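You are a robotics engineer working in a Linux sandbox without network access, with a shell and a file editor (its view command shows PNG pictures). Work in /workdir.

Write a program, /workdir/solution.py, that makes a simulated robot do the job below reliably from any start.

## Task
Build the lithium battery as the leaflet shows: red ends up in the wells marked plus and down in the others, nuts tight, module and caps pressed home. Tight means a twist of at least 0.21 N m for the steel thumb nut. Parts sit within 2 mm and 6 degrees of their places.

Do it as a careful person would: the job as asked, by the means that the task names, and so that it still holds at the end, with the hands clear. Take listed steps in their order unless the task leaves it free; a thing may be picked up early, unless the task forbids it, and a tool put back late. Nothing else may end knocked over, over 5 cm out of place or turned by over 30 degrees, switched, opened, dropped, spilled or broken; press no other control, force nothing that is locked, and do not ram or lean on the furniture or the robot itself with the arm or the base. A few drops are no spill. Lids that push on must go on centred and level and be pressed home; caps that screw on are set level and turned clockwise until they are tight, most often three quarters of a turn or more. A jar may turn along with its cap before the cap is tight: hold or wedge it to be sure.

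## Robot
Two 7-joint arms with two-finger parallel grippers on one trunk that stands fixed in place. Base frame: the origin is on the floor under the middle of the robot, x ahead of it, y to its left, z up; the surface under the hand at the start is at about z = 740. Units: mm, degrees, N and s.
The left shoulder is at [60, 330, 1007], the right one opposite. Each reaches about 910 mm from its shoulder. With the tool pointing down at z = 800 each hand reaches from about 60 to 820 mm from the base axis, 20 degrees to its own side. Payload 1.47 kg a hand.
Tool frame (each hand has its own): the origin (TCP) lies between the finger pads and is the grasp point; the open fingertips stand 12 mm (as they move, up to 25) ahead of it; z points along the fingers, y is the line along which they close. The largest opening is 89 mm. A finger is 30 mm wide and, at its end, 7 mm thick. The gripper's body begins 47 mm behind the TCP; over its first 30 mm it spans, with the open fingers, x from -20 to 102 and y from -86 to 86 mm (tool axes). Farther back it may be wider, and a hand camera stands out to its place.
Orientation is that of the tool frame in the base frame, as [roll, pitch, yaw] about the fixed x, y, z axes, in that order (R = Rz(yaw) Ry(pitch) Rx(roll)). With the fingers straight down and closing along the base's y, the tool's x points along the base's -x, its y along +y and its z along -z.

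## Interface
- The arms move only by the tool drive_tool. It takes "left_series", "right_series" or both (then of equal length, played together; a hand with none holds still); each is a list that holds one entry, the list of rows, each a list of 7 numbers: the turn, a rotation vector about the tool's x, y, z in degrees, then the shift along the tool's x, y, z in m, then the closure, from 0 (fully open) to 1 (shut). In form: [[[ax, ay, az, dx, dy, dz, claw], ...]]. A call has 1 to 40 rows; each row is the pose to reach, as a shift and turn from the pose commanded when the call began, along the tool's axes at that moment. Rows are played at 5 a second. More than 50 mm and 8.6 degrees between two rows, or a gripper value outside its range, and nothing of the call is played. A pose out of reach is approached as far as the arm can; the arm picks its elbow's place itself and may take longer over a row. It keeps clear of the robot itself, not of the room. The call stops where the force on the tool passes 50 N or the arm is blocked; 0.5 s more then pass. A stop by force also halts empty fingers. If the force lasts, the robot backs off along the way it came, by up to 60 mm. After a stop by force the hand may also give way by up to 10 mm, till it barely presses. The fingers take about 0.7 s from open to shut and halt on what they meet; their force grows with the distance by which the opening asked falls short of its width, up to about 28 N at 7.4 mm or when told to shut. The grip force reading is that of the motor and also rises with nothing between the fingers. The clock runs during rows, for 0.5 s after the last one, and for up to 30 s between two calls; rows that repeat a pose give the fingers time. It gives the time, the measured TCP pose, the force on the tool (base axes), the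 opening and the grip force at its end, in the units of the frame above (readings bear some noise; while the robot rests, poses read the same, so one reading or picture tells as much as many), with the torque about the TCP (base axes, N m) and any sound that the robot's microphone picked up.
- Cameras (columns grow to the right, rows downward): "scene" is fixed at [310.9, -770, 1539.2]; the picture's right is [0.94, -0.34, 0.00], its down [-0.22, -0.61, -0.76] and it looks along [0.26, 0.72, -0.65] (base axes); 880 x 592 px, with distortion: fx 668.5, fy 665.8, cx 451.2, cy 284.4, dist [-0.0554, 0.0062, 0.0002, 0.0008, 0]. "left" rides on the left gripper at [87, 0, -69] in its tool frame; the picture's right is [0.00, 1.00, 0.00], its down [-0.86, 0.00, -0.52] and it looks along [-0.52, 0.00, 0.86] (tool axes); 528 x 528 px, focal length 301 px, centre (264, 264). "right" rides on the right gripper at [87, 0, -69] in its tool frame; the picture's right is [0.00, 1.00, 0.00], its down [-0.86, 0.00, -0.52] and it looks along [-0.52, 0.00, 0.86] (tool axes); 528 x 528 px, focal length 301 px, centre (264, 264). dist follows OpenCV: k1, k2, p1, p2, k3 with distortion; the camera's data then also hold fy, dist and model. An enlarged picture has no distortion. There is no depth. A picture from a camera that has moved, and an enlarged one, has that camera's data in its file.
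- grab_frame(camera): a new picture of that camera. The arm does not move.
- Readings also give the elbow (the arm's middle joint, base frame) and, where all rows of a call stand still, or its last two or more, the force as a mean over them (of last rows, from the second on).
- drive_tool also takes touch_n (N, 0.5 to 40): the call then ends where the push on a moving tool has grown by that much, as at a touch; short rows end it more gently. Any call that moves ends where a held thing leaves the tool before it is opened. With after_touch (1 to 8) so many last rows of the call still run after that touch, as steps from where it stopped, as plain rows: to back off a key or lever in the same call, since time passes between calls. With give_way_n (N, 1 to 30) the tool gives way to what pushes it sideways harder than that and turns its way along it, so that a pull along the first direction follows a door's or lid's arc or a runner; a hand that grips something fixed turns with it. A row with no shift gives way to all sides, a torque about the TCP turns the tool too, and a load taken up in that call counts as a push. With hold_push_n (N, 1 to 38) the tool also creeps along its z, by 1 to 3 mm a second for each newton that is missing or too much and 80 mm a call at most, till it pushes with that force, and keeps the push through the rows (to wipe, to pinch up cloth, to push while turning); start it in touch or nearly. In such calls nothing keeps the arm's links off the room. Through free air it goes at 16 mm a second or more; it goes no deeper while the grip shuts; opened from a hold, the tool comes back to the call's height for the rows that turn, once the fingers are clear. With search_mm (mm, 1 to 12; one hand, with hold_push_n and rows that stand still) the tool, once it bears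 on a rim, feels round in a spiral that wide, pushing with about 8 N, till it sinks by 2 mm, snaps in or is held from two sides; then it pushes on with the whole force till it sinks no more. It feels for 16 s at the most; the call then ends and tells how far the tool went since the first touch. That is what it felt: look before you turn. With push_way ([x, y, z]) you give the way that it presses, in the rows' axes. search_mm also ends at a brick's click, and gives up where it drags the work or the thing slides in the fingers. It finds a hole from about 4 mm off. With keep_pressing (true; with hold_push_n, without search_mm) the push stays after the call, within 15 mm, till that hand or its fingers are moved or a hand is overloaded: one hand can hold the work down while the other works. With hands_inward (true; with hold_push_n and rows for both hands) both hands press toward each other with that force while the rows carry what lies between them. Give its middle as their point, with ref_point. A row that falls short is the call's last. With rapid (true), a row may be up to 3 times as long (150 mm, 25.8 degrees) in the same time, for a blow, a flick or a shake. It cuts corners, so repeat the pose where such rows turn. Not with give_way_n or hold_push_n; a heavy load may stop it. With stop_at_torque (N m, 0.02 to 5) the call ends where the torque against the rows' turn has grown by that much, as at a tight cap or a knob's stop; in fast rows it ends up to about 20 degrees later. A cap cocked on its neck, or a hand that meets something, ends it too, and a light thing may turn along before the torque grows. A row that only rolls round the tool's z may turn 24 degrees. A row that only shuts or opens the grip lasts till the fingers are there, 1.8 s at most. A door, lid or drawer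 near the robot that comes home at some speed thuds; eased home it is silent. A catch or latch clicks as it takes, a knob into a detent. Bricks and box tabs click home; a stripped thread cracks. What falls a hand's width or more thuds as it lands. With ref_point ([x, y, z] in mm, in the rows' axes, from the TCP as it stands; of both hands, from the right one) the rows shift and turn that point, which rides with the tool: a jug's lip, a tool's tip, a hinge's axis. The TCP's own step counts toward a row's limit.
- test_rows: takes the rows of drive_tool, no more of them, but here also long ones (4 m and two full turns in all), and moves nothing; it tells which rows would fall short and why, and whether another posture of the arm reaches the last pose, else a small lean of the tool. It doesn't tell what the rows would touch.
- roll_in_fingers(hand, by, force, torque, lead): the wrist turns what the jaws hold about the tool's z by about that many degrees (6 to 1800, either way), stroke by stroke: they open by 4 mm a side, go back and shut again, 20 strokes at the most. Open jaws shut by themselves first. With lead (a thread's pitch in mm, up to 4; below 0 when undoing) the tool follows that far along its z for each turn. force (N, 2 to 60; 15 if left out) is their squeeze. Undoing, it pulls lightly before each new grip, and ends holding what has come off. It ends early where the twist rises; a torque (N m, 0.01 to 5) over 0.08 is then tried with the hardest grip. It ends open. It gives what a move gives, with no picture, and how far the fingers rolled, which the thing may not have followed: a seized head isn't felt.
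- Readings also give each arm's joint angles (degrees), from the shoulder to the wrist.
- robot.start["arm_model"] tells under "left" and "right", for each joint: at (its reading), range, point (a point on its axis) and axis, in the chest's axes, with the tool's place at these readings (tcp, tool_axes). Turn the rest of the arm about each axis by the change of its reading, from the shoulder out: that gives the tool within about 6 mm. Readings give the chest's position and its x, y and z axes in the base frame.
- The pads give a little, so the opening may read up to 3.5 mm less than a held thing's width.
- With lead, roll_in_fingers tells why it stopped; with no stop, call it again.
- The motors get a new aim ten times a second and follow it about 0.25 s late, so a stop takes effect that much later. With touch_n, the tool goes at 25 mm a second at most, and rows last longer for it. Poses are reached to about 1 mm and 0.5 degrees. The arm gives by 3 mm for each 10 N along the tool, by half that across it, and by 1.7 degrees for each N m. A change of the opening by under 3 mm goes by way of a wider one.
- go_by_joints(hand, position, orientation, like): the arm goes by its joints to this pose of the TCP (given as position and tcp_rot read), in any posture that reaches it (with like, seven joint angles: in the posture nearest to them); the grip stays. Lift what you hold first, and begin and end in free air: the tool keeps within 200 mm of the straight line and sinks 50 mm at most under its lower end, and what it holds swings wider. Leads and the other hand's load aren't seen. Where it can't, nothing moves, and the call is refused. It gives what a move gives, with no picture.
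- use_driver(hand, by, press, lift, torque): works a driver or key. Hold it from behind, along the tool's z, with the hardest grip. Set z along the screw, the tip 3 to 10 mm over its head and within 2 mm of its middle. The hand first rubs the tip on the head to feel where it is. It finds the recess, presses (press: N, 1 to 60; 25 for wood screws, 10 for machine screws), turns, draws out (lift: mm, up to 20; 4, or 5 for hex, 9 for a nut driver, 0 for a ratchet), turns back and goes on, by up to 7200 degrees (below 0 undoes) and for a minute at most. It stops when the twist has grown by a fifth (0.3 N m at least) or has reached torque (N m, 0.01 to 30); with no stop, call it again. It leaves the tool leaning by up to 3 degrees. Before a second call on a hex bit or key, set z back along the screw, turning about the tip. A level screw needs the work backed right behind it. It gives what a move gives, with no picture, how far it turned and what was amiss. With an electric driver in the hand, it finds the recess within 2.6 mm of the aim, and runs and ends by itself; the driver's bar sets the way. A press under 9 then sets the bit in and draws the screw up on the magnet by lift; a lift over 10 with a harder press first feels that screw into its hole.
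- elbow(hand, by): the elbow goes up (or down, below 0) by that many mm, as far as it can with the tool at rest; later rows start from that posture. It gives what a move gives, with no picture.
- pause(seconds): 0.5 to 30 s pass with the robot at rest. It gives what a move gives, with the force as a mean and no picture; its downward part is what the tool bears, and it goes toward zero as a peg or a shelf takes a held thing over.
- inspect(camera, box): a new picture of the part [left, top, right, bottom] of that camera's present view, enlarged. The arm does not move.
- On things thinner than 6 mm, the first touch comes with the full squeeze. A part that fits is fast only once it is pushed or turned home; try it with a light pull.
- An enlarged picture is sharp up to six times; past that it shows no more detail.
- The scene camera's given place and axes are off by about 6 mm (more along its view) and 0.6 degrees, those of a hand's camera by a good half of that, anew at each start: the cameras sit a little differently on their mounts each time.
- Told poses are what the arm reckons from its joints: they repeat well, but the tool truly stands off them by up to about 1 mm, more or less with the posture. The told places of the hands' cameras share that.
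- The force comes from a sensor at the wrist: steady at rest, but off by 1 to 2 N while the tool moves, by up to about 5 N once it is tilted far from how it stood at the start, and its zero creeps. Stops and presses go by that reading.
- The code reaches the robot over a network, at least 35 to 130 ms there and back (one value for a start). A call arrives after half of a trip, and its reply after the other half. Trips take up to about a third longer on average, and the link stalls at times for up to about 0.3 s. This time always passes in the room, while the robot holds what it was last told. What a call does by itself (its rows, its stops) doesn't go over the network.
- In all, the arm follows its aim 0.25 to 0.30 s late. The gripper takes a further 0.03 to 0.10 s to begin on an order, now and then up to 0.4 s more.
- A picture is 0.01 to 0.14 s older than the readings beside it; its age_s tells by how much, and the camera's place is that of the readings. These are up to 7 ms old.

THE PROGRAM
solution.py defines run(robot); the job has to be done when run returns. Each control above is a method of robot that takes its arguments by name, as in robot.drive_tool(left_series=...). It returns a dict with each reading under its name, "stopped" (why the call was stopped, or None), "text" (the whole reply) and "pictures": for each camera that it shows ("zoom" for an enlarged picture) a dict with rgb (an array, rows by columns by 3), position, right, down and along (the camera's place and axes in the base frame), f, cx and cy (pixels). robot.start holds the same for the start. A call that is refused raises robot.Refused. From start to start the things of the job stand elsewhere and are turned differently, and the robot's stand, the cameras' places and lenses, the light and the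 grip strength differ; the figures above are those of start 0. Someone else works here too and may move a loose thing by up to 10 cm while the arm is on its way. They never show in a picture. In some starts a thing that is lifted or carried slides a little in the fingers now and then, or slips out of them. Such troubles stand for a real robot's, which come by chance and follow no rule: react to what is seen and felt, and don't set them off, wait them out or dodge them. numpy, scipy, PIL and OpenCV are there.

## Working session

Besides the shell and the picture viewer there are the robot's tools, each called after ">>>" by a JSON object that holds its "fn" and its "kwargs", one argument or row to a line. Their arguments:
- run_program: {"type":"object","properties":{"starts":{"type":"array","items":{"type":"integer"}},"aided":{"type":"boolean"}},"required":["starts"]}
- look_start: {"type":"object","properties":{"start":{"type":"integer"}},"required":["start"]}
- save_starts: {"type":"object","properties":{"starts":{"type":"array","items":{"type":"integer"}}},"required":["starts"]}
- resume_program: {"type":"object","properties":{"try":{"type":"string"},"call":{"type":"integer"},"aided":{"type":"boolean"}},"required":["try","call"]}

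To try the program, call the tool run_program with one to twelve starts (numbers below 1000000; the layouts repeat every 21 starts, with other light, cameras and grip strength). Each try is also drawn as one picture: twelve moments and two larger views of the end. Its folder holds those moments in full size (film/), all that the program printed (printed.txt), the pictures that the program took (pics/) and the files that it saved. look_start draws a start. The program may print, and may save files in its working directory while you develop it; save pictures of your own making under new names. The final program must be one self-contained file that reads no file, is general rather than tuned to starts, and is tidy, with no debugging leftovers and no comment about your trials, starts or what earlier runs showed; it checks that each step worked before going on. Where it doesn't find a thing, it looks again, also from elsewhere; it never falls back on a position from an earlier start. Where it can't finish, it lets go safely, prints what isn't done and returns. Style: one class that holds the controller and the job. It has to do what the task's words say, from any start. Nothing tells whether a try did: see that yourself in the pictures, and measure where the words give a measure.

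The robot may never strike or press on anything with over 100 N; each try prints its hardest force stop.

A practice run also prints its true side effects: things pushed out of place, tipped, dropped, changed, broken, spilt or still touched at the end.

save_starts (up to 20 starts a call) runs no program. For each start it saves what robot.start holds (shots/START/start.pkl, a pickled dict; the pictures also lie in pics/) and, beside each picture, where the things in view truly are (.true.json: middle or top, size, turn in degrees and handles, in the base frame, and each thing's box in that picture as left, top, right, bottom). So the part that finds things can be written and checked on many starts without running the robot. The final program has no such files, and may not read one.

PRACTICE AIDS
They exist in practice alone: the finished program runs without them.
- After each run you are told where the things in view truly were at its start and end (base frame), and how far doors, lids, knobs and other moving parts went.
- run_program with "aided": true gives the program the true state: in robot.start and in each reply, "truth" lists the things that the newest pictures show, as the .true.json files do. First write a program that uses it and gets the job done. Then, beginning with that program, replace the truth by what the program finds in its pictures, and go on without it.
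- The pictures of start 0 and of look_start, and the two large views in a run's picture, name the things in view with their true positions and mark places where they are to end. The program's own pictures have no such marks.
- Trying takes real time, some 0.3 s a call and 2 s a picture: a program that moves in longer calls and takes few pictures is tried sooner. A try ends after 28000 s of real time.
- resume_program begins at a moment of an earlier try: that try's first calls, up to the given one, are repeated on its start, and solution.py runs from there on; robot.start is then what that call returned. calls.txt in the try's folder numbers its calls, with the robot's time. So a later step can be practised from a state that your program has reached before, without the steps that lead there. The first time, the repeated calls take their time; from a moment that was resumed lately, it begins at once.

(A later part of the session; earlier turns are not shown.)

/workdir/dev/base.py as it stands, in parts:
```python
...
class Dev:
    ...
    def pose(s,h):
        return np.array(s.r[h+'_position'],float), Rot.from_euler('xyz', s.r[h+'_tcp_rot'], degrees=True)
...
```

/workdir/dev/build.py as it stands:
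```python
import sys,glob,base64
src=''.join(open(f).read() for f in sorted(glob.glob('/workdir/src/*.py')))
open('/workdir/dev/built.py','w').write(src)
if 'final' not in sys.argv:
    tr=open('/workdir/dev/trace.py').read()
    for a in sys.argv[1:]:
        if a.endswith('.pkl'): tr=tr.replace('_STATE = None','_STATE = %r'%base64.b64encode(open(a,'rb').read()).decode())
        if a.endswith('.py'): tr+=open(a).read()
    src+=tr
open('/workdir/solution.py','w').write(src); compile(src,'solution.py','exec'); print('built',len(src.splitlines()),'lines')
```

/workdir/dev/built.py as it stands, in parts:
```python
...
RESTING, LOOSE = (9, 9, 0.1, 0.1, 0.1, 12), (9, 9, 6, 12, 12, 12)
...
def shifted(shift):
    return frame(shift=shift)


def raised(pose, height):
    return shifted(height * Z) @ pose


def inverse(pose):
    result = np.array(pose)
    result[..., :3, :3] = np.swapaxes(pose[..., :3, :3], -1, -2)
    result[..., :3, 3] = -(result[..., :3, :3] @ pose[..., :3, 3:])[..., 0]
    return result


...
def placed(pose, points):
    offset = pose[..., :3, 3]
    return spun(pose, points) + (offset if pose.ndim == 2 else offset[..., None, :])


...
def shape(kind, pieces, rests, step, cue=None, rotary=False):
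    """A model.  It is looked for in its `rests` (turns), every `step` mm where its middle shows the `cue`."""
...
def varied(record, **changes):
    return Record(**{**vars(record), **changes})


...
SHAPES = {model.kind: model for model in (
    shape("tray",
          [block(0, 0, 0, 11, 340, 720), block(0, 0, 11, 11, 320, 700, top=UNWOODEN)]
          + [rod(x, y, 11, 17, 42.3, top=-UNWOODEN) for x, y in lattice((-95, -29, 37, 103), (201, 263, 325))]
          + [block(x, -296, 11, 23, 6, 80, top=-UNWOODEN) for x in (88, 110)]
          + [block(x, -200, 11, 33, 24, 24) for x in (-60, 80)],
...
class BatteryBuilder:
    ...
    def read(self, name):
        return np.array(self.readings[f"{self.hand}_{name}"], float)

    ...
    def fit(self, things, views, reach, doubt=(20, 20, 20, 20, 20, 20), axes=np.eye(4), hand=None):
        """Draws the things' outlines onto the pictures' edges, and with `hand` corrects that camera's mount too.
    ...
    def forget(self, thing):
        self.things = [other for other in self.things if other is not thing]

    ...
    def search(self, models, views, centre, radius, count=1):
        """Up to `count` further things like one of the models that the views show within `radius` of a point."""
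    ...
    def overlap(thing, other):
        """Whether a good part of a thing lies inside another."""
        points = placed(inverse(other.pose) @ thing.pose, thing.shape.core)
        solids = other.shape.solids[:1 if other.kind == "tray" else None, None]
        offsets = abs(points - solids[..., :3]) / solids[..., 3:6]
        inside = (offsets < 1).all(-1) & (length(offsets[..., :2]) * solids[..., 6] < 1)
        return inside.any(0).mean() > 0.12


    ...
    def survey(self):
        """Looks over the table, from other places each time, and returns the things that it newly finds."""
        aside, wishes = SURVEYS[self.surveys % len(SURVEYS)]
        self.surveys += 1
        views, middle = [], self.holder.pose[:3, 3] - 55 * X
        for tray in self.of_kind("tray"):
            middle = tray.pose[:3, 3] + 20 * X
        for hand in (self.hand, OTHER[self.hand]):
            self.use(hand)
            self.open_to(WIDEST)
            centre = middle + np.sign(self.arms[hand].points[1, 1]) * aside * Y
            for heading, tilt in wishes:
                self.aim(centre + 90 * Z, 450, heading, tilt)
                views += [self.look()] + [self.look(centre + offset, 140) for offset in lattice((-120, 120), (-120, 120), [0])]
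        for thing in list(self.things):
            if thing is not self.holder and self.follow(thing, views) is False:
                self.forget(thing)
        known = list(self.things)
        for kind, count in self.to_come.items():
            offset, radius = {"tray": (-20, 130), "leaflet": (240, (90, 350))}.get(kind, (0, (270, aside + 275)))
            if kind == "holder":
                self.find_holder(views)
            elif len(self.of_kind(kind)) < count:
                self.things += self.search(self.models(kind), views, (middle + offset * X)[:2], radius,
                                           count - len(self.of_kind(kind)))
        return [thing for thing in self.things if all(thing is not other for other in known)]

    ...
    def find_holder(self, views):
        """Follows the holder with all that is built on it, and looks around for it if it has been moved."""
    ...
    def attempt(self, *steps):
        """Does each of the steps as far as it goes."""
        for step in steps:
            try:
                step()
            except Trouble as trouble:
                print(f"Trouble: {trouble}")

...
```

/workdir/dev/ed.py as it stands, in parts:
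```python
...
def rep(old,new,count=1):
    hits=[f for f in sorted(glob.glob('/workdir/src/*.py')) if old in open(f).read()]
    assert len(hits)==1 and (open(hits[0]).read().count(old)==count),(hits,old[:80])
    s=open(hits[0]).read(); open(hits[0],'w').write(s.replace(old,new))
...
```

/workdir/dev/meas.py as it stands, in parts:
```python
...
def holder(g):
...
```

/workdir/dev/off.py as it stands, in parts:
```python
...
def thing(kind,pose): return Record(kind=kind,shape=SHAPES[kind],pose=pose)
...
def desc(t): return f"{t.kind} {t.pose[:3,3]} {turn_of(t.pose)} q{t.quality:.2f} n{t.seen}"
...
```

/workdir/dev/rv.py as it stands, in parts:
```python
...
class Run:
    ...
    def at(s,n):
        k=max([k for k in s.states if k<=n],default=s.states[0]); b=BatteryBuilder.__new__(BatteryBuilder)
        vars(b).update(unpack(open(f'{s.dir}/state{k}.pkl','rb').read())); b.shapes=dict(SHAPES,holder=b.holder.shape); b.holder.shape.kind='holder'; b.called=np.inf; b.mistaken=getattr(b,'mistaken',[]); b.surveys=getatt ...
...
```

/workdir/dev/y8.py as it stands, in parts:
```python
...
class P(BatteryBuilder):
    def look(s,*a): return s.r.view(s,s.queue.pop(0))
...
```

```bash
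cd /workdir; cat dev/ed.py; cat dev/y8.py; cat dev/trace.py
```

```text
import glob
def rep(old,new,count=1):
    hits=[f for f in sorted(glob.glob('/workdir/src/*.py')) if old in open(f).read()]
    assert len(hits)==1 and (open(hits[0]).read().count(old)==count),(hits,old[:80])
    s=open(hits[0]).read(); open(hits[0],'w').write(s.replace(old,new))
def method(name,new):
    """replace a whole method (with decorator) by new text"""
    import re
    for f in sorted(glob.glob('/workdir/src/*.py')):
        s=open(f).read()
        m=re.search(r'(    @staticmethod\n)?    def %s\(.*?(?=\n\n    def |\n\n    @|\n\n    # ---|\n\n\ndef |\n*\Z)'%name,s,re.S)
        if m: open(f,'w').write(s[:m.start()]+new.strip('\n')+s[m.end():] if new else s[:m.start()]+s[m.end():].lstrip('\n')); return
    raise KeyError(name)
"""replay recorded views through the real survey / sits code"""
from rv import *
import resource
class P(BatteryBuilder):
    def look(s,*a): return s.r.view(s,s.queue.pop(0))
    def aim(s,*a): pass
    def use(s,h): pass
    def open_to(s,g): pass
def at(run,n):
    r=Run(run); b=r.at(n); b.__class__=P; b.r=r; b.queue=[k for k in sorted(r.views) if k>n]; return b
if __name__=='__main__':
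  for run in sys.argv[1:]:
    tr=open(Run(run).dir+'/trace.txt').read(); import re
    n=int(re.search(r'== recover call (\d+)',tr[tr.rindex('== bring lid'):]).group(1))
    b=at(run,n); b.queue=[k for k in sorted(b.r.views) if k<=n][-2:]; print(run,n,'sits',b.sits('lid',dict(SEATS)['lid']),b.holder.quality)
    b=at(run,n); t0=time.time(); new=b.survey(); print([desc(t) for t in new],desc(b.holder),f'{time.time()-t0:.0f}s',resource.getrusage(0).ru_maxrss//1024,flush=True)


# ======================= DEV TRACE (not part of the final program) =======================
import pickle as _pk, time as _tm, traceback as _tb, base64 as _b64, zlib as _zl, sys as _sys
np.set_printoptions(suppress=True, precision=2, linewidth=200)
_LOG = open('trace.txt', 'w', buffering=1)
_STATE = None
def _log(*a): print(*a, file=_LOG)
def _rig(F): return f"{F[:3,3].round(1)} {turn_of(F).round(1)}"
def _txt(r): return ' | '.join(l for l in r['text'].split('\n') if l.strip() and not l.startswith(('left_', 'right_', 'chest', 'time_s', 'truth', 'left joints', 'right joints', 'stopped', 'zoom', 'picture', 'head pan')))[:260]
def _pack(b):
    d = {k: v for k, v in vars(b).items() if k not in ('robot', 'readings', 'shapes', '_fits')}
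    names = {id(v): k for k, v in SHAPES.items()}
    class P(_pk.Pickler):
        def persistent_id(s, o):
            if id(o) in names: return names[id(o)]
            for k, ways in PINCHES.items() if isinstance(o, Record) else ():
                for i, w in enumerate(ways):
                    if w is o: return (k, i)
    import io; f = io.BytesIO(); P(f).dump(d); return _zl.compress(f.getvalue())
def _unpack(data):
    import io
    class U(_pk.Unpickler):
        def persistent_load(s, k): return SHAPES[k] if isinstance(k, str) else PINCHES[k[0]][k[1]]
    return U(io.BytesIO(_zl.decompress(data))).load()
_Plain = BatteryBuilder
class BatteryBuilder(_Plain):
    def __init__(self, robot):
        self._fits = open('fits.pkl', 'wb'); self._recovering = False
        if _STATE:
            vars(self).update(_unpack(_b64.b64decode(_STATE))); self.robot, self.readings = robot, dict(robot.start)
            self.holder.shape.kind = 'holder'; self._resumed = True; self._np = 0; self.called = time.monotonic(); self.offered = getattr(self, 'offered', False); self.mistaken = getattr(self, 'mistaken', [])
            self._recovering = False; self.holder.shape.fallen = False; self.brink = self.walls[0] - 640; self.seated = getattr(self, 'seated', SEATS[:19 - sum(self.to_come[k] for k in FALLEN)])
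            self.to_come = {k: self.to_come[k] for k in COUNTS}; [vars(t.shape).update(haunt=getattr(t.shape,'haunt',None),core=getattr(t.shape,'core',t.shape.hull*.7)) for t in self.things]
            for t in self.things: t.examined = getattr(t, 'examined', False); t.shape.fallen = getattr(t.shape, 'fallen', False)
        else:
            self._n = 0; self._np = 0; self._resumed = False; super().__init__(robot)
    def call(self, control, aim=None, may_stop=False, **a):
        self._n += 1
        try: r = super().call(control, aim, may_stop, **a)
        except Trouble as t:
            _log(f"  #{self._n} {control} TROUBLE {t} at {self.tool()[:3,3].round()} :: {_txt(self.readings)}"); raise
        if control == 'inspect':
            self._np += 1; self._pic = r['pictures']['zoom']
        elif control != 'pause' or _txt(r):
            o = {k: v for k, v in a.items() if not k.endswith('series') and k not in ('hand', 'position', 'orientation', 'like', 'push_way', 'ref_point')}
            n = len(a.get(self.hand + '_series', [[]])[0])
            _log(f"  #{self._n} t{r['time_s']:.0f} {self.hand[0]} {control[:5]}{n or ''} {self.tool()[:3,3].round(1)} g{self.read('finger_gap'):.1f} F{self.read('ft_force')} Mz{self.read('moment')[2]:.2f} {o or ''} {'STOP ' + str(r['stopped'])[:50] if r['stopped'] else ''} {_txt(r)}")
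        return r
    def look(self, *a):
        v = super().look(*a); v.n = self._n
        cv2.imwrite(f'v{self._n}.jpg', self._pic['rgb'][:, :, ::-1], [cv2.IMWRITE_JPEG_QUALITY, 96])
        _pk.dump(('view', self._n, {k: x for k, x in self._pic.items() if k != 'rgb'}, self.hand, self.tool(), float(self.read('finger_gap'))), self._fits)
        self._fits.flush(); return v
    def follow(self, thing, views, *a, **k):
        before = thing.pose; r = super().follow(thing, views, *a, **k)
        _pk.dump(('follow', [v.n for v in views], thing.kind, before, thing.pose, dict(self.mount)), self._fits)
        if r is False or thing.kind == 'holder' or (self.load and thing is self.load.thing) or length((thing.pose - before)[:3, 3]) > 3 or thing is getattr(self, '_target', None) or not any(t is thing for t in self.things):
            _log(f"    follow {thing.kind} {r} q{thing.quality:.2f} n{thing.seen} d{(thing.pose - before)[:3, 3].round(1)} r{turn_of(thing.pose @ inverse(before)).round(1)} at {thing.pose[:3,3].round(1)} v{[v.n for v in views][:3]}")
        return r
    def check_load(self, views):
        t = self.load.thing; before = t.pose; self._qs = []; super().check_load(views)
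        _pk.dump(('follow', [v.n for v in views], t.kind, before, t.pose, dict(self.mount)), self._fits)
        _log(f"    LOAD {t.kind} q{np.array(self._qs)} d{(t.pose - before)[:3, 3].round(1)} r{turn_of(t.pose @ inverse(before)).round(1)} v{[v.n for v in views]}")
    def fit(self, things, *a, **k):
        super().fit(things, *a, **k); self._qs = getattr(self, '_qs', [])[-5:] + [things[0].quality]
    def search(self, model, views, *a):
        kind = model[0].kind + '+' * (model[0].step < 3.5) + '*' * model[-1].fallen; t0 = _tm.process_time(); r = super().search(model, views, *a)
        _log(f"    search {kind} v{[v.n for v in views][:3]} {_tm.process_time() - t0:.1f}s:", '; '.join(f"{t.pose[:3,3].round(1)} t{angle_between(t.pose[:3,2], Z):.0f} q{t.quality:.2f} n{t.seen}{'*' * t.shape.fallen}" for t in r)); return r
    def plan(self, things, *a, **k):
        t0 = _tm.process_time(); m = super().plan(things, *a, **k); A, B = m.start @ m.grip, m.end @ m.grip; self._target = m.thing
        _log(f"PLAN {things[0].kind} {m.hand} final={m.final} cost{m.cost:.1f} {m.start[:3,3].round()}->{m.end[:3,3].round()} lean {angle_between(A[:3,2],-Z):.0f}/{angle_between(B[:3,2],-Z):.0f} w{m.way.width} grip{inverse(m.grip)[:3,3].round(1)} {_tm.process_time() - t0:.1f}s"); return m
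    def save(self, what):
        open(f'state{self._n}.pkl', 'wb').write(_pack(self)); _log(f"== {what} call {self._n} t{self.readings['time_s']:.0f} done {len(self.done)} MB{__import__('resource').getrusage(0).ru_maxrss // 1024}")
    def persist(self, step, *a):
        if step.__name__ not in ('make_room', 'find_parts'): self.save(f"{step.__name__} {a[0] if a and isinstance(a[0], str) else ''}")
        return super().persist(step, *a)
    def gauge_nut(self, seat):
        r = super().gauge_nut(seat); _log(f"GAUGE {r[0]} gap {r[1]:.2f}"); return r
    def recover(self, trouble):
        _log(f"!! RECOVER {trouble}"); self.save('recover'); self._recovering = True; return super().recover(trouble)
    def find_station(self):
        if not self._resumed: super().find_station(); _log('mounts', *[_rig(m) for m in self.mount.values()], 'holder', _rig(self.holder.pose), 'bias', self.bias, [e.pose[:3, 3] for e in self.eye.values()])
    def unfold(self):
        if not self._resumed: super().unfold()
    def find_parts(self):
        if not self._resumed or self._recovering: super().find_parts()
    def examine(self, thing):
        super().examine(thing); _log(f"EXAMINED {thing.kind} {thing.pose[:3,3].round(1)} t{angle_between(thing.pose[:3,2], Z):.0f} q{thing.quality:.2f}")
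    def low_way(self, tool, relief):
        t0 = _tm.process_time(); w = super().low_way(tool, relief); h = placed(w @ self.load.pose, self.load.thing.shape.hull)[..., 2].min(1) - 751
        if len(w) > 4: _log(f"    WAY n{len(w)} top{h.max():.0f} mean{h.mean():.0f} {'' if self.fits_arm(w, relief).all() else 'HIGH'} {_tm.process_time() - t0:.1f}s")
        return w
    def carry_to(self, tool, above):
        super().carry_to(tool, above); J = self.read('joint angles')
        if abs(J[2]) > 6: _log('    JOINTS', J)
    def twist(self):
        r = super().twist(); _log(f"TWIST {r:.2f}"); return r
    def survey(self):
        r = super().survey(); _log('survey', self.surveys, {k: len(self.of_kind(k)) - n for k, n in self.to_come.items() if len(self.of_kind(k)) != n}, 'MB', __import__('resource').getrusage(0).ru_maxrss // 1024); return r
    def build(self):
        try: super().build()
        except BaseException: _tb.print_exc(file=_LOG); print('CRASH', _tb.format_exc()[-300:])
        self.save('end')
```

```bash
cd /workdir/dev; cat > e38.py <<'E'
from ed import *
rep('''        """Whether a good part of a thing lies inside another."""
        points = placed(inverse(other.pose) @ thing.pose, thing.shape.core)
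''','''        """Whether a good part of a thing lies inside another; the thin lid is given some room below it."""
        points = placed(inverse(other.pose) @ raised(thing.pose, 5 * (thing.kind == "lid")), thing.shape.core)
''')
E
python3 e38.py; cd ..; python3 dev/build.py; cd dev; timeout 500 python3 y8.py 026_152
```

```text
built 1832 lines
026_152 484 sits True 0.8333333333333334Traceback (most recent call last):
  File "/workdir/dev/y8.py", line 16, in <module>
    b=at(run,n); t0=time.time(); new=b.survey(); print([desc(t) for t in new],desc(b.holder),f'{time.time()-t0:.0f}s',resource.getrusage(0).ru_maxrss//1024,flush=True)
                                     ~~~~~~~~^^
  File "/workdir/dev/built.py", line 1077, in survey
    self.find_holder(views)
    ~~~~~~~~~~~~~~~~^^^^^^^
  File "/workdir/dev/built.py", line 1103, in find_holder
    raise Trouble("the holder is not where it was")
built.Trouble: the holder is not where it was
```

```bash
cd /workdir/dev; cat y9.py; timeout 500 python3 y9.py 026_152 484
```

```text
from y8 import *
b=at(sys.argv[1],int(sys.argv[2])); views=[b.look() for _ in range(20)]; b.surveys=2; middle=b.of_kind('tray')[0].pose[:3,3]+20*X
print([t.kind for t in b.things], b.to_come)
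t=Record(kind='lid',shape=SHAPES['lid'],pose=b.holder.pose@shifted(71*Z)); b.fit([t],views,4,LOOSE); print(desc(t),b.possible(t),[o.kind for o in b.things if b.overlap(t,o)])
for model in b.models('lid')[1:]:
    t0=time.process_time(); spots,turns,scores,prom=b.candidates(model,views,middle[:2],(270,500)); t1=time.process_time()
    d=length(spots-t.pose[:3,3]); print(len(spots),len(turns),t1-t0,'nearest',d.min(),scores[d.argmin()].max(),scores.max(),spots[prom.argmax()],resource.getrusage(0).ru_maxrss//1024)
    allspots=b.spots(model,middle[:2],(270,500)); print(len(allspots),length(allspots-t.pose[:3,3]).min())
    for u in b.trials(model,views,1,spots,turns,scores,prom): print('  ',desc(u))
['tray', 'leaflet', 'module', 'red cap', 'black cap', 'nut', 'nut', 'holder'] {'tray': 1, 'leaflet': 1, 'lid': 1, 'holder': 1, 'divider': 0, 'cell': 0, 'module': 1, 'red cap': 1, 'black cap': 1, 'nut': 2}
lid [584.44 -36.41 817.84] [0.64 0.59 0.47] q0.69 n2620 True []
1702 45 11.039777186 nearest 8.732372192275513 0.5729411129881008 0.5729411129881008 [580.61 -36.08 810.  ] 355
1702 8.732372192275513
   lid [584.43 -36.39 817.87] [0.68 0.48 0.47] q0.69 n2620
```

```bash
cd /workdir/dev; cat rv.py; cat > y10.py <<'E'
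from y8 import *
b=at(sys.argv[1],int(sys.argv[2])); views=[b.look() for _ in range(20)]; b.surveys=2
print(desc(b.holder))
for doubt in (RESTING,LOOSE):
  for reach in (2,4,8):
    t=Record(kind='lid',shape=SHAPES['lid'],pose=b.holder.pose@shifted(71*Z)); b.fit([t],views,reach,doubt); print(desc(t))
    b.things.append(t); h=varied(b.holder); k=b.holder; b.forget(k); b.fit([h],views,4,RESTING); b.things.append(k); print('   ',desc(h)); b.forget(t)
for i in range(0,20,5):
    t=Record(kind='lid',shape=SHAPES['lid'],pose=b.holder.pose@shifted(71*Z)); b.fit([t],views[i:i+5],4,RESTING); print(i,desc(t))
E
timeout 500 python3 y10.py 026_152 484; grep -i -A3 "truly\|lid" ../runs/026_start152/printed.txt | head -20
```

```text
"""replay views of a traced run"""
import sys,os; sys.path.insert(0,'/workdir/dev')
os.environ.setdefault('OMP_NUM_THREADS','1'); os.environ.setdefault('OPENBLAS_NUM_THREADS','1')
from off import *
import io,zlib
def unpack(data):
    class U(pickle.Unpickler):
        def persistent_load(s,k): return SHAPES[k] if isinstance(k,str) else PINCHES[k[0]][k[1]]
    return U(io.BytesIO(zlib.decompress(data))).load()
class Run:
    def __init__(s,name):
        s.dir=(glob.glob(f'/workdir/runs/{name}')+glob.glob('/workdir/runs/%s_start%s'%tuple((name.split('_')+[0])[:2]))+glob.glob(f'/workdir/runs/{name}*'))[0]; s.views={}; s.follows=[]; f=open(s.dir+'/fits.pkl','rb')
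        while True:
            try: r=pickle.load(f)
            except Exception: break
            if r[0]=='view': s.views[r[1]]=r[2:]
            else: s.follows.append(r[1:])
        s.states=sorted(int(p.split('state')[-1][:-4]) for p in glob.glob(s.dir+'/state*.pkl'))
    def at(s,n):
        k=max([k for k in s.states if k<=n],default=s.states[0]); b=BatteryBuilder.__new__(BatteryBuilder)
        vars(b).update(unpack(open(f'{s.dir}/state{k}.pkl','rb').read())); b.shapes=dict(SHAPES,holder=b.holder.shape); b.holder.shape.kind='holder'; b.called=np.inf; b.mistaken=getattr(b,'mistaken',[]); b.surveys=getattr(b,'surveys',1); b.holder.shape.fallen=False; b.to_come={k:b.to_come[k] for k in COUNTS}; [vars(t.shape).update(haunt=getattr(t.shape,'haunt',None),core=getattr(t.shape,'core',t.shape.hull*.7)) for t in b.things]; b.brink=b.walls[0]-640; b.seated=getattr(b,'seated',SEATS[:19-sum(b.to_come[k] for k in FALLEN)]); return b
    def rgb(s,n): return cv2.imread(f'{s.dir}/v{n}.jpg')
    def view(s,b,n):
        pic,hand,tool,gap=s.views[n]; v=b.make_view(dict(pic,rgb=s.rgb(n)[:,:,::-1]),hand,tool,gap); v.n=n; v.tool=tool; return v
    def fits(s,n,kind=None): return [f for f in s.follows if n in f[0] and kind in (None,f[1])]
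    def overlay(s,n):
        b=s.at(n); last={}
        for f in s.fits(n): last[(f[1],*(f[2][:2,3]//12))]=f; b.mount=f[4]
        b.things=[Record(kind=f[1],shape=b.shapes[f[1]],pose=f[3]) for f in last.values()]
        im=show(b,s.view(b,n),b.things); cv2.putText(im,str(n),(4,20),0,.7,(255,255,255),2); return im
def sheet(ims,cols,size=None,name='a'):
    ims=[cv2.resize(i,(size,size),interpolation=cv2.INTER_AREA) if size else i for i in ims]; cv2.imwrite(f'/workdir/view/{name}.png',mont(ims,cols))
if __name__=='__main__':
    r=Run(sys.argv[1]); ns=[int(a) for a in sys.argv[2:] if a.isdigit()]
    sheet([r.rgb(n) if 'raw' in sys.argv else r.overlay(n) for n in ns],min(3,len(ns)),420 if len(ns)>2 else None)
holder [585.13 -38.81 751.  ] [0.   0.   0.03] q0.12 n974
lid [585.96 -38.71 821.88] [0.11 0.01 0.38] q0.52 n2616
    holder [585.14 -38.09 751.  ] [-0.01 -0.    0.63] q0.66 n535
lid [585.47 -38.57 821.9 ] [0.1  0.02 0.68] q0.56 n2611
    holder [585.14 -38.09 751.  ] [-0.   -0.    0.63] q0.66 n529
lid [585.12 -35.49 821.92] [ 0.01 -0.03  0.8 ] q0.58 n2607
    holder [585.14 -38.1  751.  ] [-0.01 -0.    0.63] q0.65 n535
lid [584.46 -36.46 817.89] [0.62 0.64 0.48] q0.69 n2620
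    holder [585.07 -37.83 750.99] [-0.01  0.01  0.68] q0.27 n1596
lid [584.44 -36.41 817.84] [0.64 0.59 0.47] q0.69 n2620
    holder [585.05 -37.8  750.99] [-0.01  0.    0.69] q0.27 n1634
lid [584.44 -36.41 817.85] [0.64 0.59 0.47] q0.69 n2620
    holder [585.07 -37.81 750.99] [-0.01  0.    0.68] q0.27 n1621
0 lid [586.69 -39.02 821.99] [ 0.   -0.02  0.06] q0.87 n701
5 lid [586.21 -39.02 822.  ] [ 0.   -0.01  0.06] q0.79 n601
10 lid [584.1  -35.58 821.99] [-0.   -0.01 -0.05] q0.87 n674
15 lid [583.12 -35.07 821.98] [ 0.03  0.01 -0.13] q0.84 n661
Stopped, as a step failed again and again.  Not done: lid in its place (1 x), nut in its place (2 x), nut run down (2 x), nut tight (3 x), module in its place (1 x), black cap in its place (1 x), red cap in its place (1 x)
```

```bash
cd /workdir/dev; grep -h "^mounts" ../runs/026_*/trace.txt | cut -c1-150; cat > y11.py <<'E'
from y8 import *
import re
for run in sys.argv[1:]:
    tr=open(Run(run).dir+'/trace.txt').read()
    n=int(re.search(r'== recover call (\d+)',tr[tr.rindex('== bring lid'):]).group(1))
    b=at(run,n); views=[b.look() for _ in range(20)]; out=[]
    for i in range(0,20,5):
        t=Record(kind='lid',shape=SHAPES['lid'],pose=b.holder.pose@shifted(71*Z)); b.fit([t],views[i:i+5],4,RESTING); out.append(f"{views[i].hand[0]}{(t.pose-b.holder.pose)[:2,3].round(1)}q{t.quality:.2f}")
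    print(run,*out)
E
timeout 550 python3 y11.py $(for d in ../runs/026_*; do grep -q "== bring lid" $d/trace.txt && basename $d | sed 's/start//'; done)
```

```text
mounts [-2.   6.2  0.2] [-0.1  0.1 -0.1] [-3.8 -1.  -2.3] [ 0.1 -0.3 -0.3] holder [586.  -38.2 751. ] [-0.  -0.   0.1] bias {'left': array([1.12, 0.29
mounts [-2.1 -1.2 -3. ] [ 0.1 -0.3 -0. ] [ 2.3  0.9 -6.7] [ 0.1 -0.3 -0. ] holder [536.5 -87.  751. ] [-0.   0.   0.1] bias {'left': array([0.96, 1.21
mounts [-1.6  1.9  2.3] [-0.2 -0.2  0.1] [ 2.7  1.1 10.8] [-0.6 -0.1  0.3] holder [636.9 -37.7 751.1] [-0.  -0.   0.1] bias {'left': array([1.06, 0.29
mounts [-1.3 -2.1  1. ] [-0.2 -0.1  0. ] [ 2.5 -1.  -2.1] [-0.3 -0.3 -0.4] holder [583.9 -36.4 750.9] [ 0.  -0.  -0.1] bias {'left': array([-0.31,  1.
mounts [ 2.1 -0.2 -5. ] [ 0.3  0.3 -0.2] [ 2.8 -0.6 -4.7] [ 0.2 -0.4  0. ] holder [536.6 -89.1 751. ] [-0.1 -0.   0.1] bias {'left': array([1.24, 0.12
mounts [-2.2  5.3 -3.8] [-0.1 -0.1  0.4] [ 1.5  1.3 -1.9] [ 0.3 -0.2 -0.1] holder [584.7 -38.1 750.9] [-0.   0.   0.1] bias {'left': array([-1.1 ,  0.
mounts [0.7 2.6 2.4] [ 0.1 -0.1 -0.2] [1.2 1.3 9.8] [-0.1 -0.1 -0.1] holder [585.2 -87.4 751. ] [ 0.  -0.   0.1] bias {'left': array([0.19, 0.99, 0.  
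mounts [-1.  -0.9  4.1] [ 0.1  0.  -0.3] [ 0.5 -0.7 -0.1] [-0.2 -0.  -0. ] holder [586.1 -39.2 751. ] [-0.  -0.   0.1] bias {'left': array([ 0.94, -0.
mounts [-1.5  1.8 -7. ] [-0.2 -0.3  0.1] [-3.4  1.   0.7] [-0.1  0.2  0.2] holder [583.3 -39.1 751. ] [-0. -0.  0.] bias {'left': array([-1.27, -0.14,
mounts [-2.  -2.5 -1.5] [-0.2 -0.3  0. ] [ 4.  -1.2 -5.3] [ 0.  -0.1  0.1] holder [684.   10.3 751. ] [-0.  0.  0.] bias {'left': array([-1.24, -0.85,
mounts [-0.7  4.5  3.3] [ 0.2 -0.  -0.1] [ 3.7 -1.1  3.3] [-0.2  0.1 -0.1] holder [483.7 -37.2 751. ] [0.  0.  0.2] bias {'left': array([-0.86,  0.83,
mounts [-0.3  0.2 -5. ] [ 0.2  0.3 -0.3] [1.  4.3 0.9] [ 0.2 -0.3  0.1] holder [634.6 -36.4 750.9] [-0.   0.   0.4] bias {'left': array([0.09, 1.01, 0
026_148 r[-2.8 -5. ]q0.31 r[4.1 0.9]q0.42 l[ 4.6 -0.2]q0.41 l[-2.4  0.9]q0.28
026_149 r[ 2.7 -0.3]q0.93 r[ 1.5 -0.6]q0.85 l[2.5 1.5]q0.89 l[1.2 2.6]q0.80
026_151 r[1.9 0.8]q0.86 r[2.  0.6]q0.79 l[2.9 0.6]q0.86 l[2.1 0.7]q0.80
026_152 r[ 1.6 -0.2]q0.87 r[ 1.1 -0.2]q0.79 l[-1.   3.2]q0.87 l[-2.   3.7]q0.84
026_153 r[1.3 0.1]q0.92 r[ 1.8 -0.3]q0.84 l[3. 0.]q0.81 l[ 3.2 -0.2]q0.84
026_157 r[0.7 0.2]q0.88 r[0.4 0.4]q0.81 l[0.8 1.4]q0.89 l[0.1 1.9]q0.79
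026_159 r[ 1.  -0.4]q0.92 r[0.4 0.9]q0.91 l[-1.5 -1.6]q0.91 l[-1.8 -0.8]q0.84
026_160 r[ 1.1 -0.5]q0.84 r[ 1.  -1.3]q0.76 l[ 0.7 -1.3]q0.85 l[ 0.2 -1.5]q0.84
026_166 r[1.  0.2]q0.86 r[ 0.8 -0.4]q0.80 l[1.6 2.5]q0.86 l[1.3 2.9]q0.84
```

```bash
cd /workdir/dev; cat > e39.py <<'E'
from ed import *
rep('''            if kind == "holder":
                self.find_holder(views)
''','''            if kind == "holder":
                self.attempt(partial(self.find_holder, views))
''')
E
python3 e39.py; cd ..; python3 dev/build.py; cp -r src dev/src_027; cd dev; timeout 500 python3 y8.py 026_152
```

```text
built 1832 lines
026_152 484 sits True 0.8333333333333334
Trouble: the holder is not where it was
['lid [584.43 -36.39 817.87] [0.68 0.48 0.47] q0.69 n2620'] holder [585.13 -38.81 751.  ] [0.   0.   0.03] q0.27 n1614 104s 352
```

```bash
cd /workdir; ls runs | tail -5; python3 dev/build.py; python3 -c "import ast;ast.parse(open('solution.py').read());print('ok')"
```

```text
026_start158
026_start159
026_start160
026_start163
026_start166
built 1832 lines
ok
```

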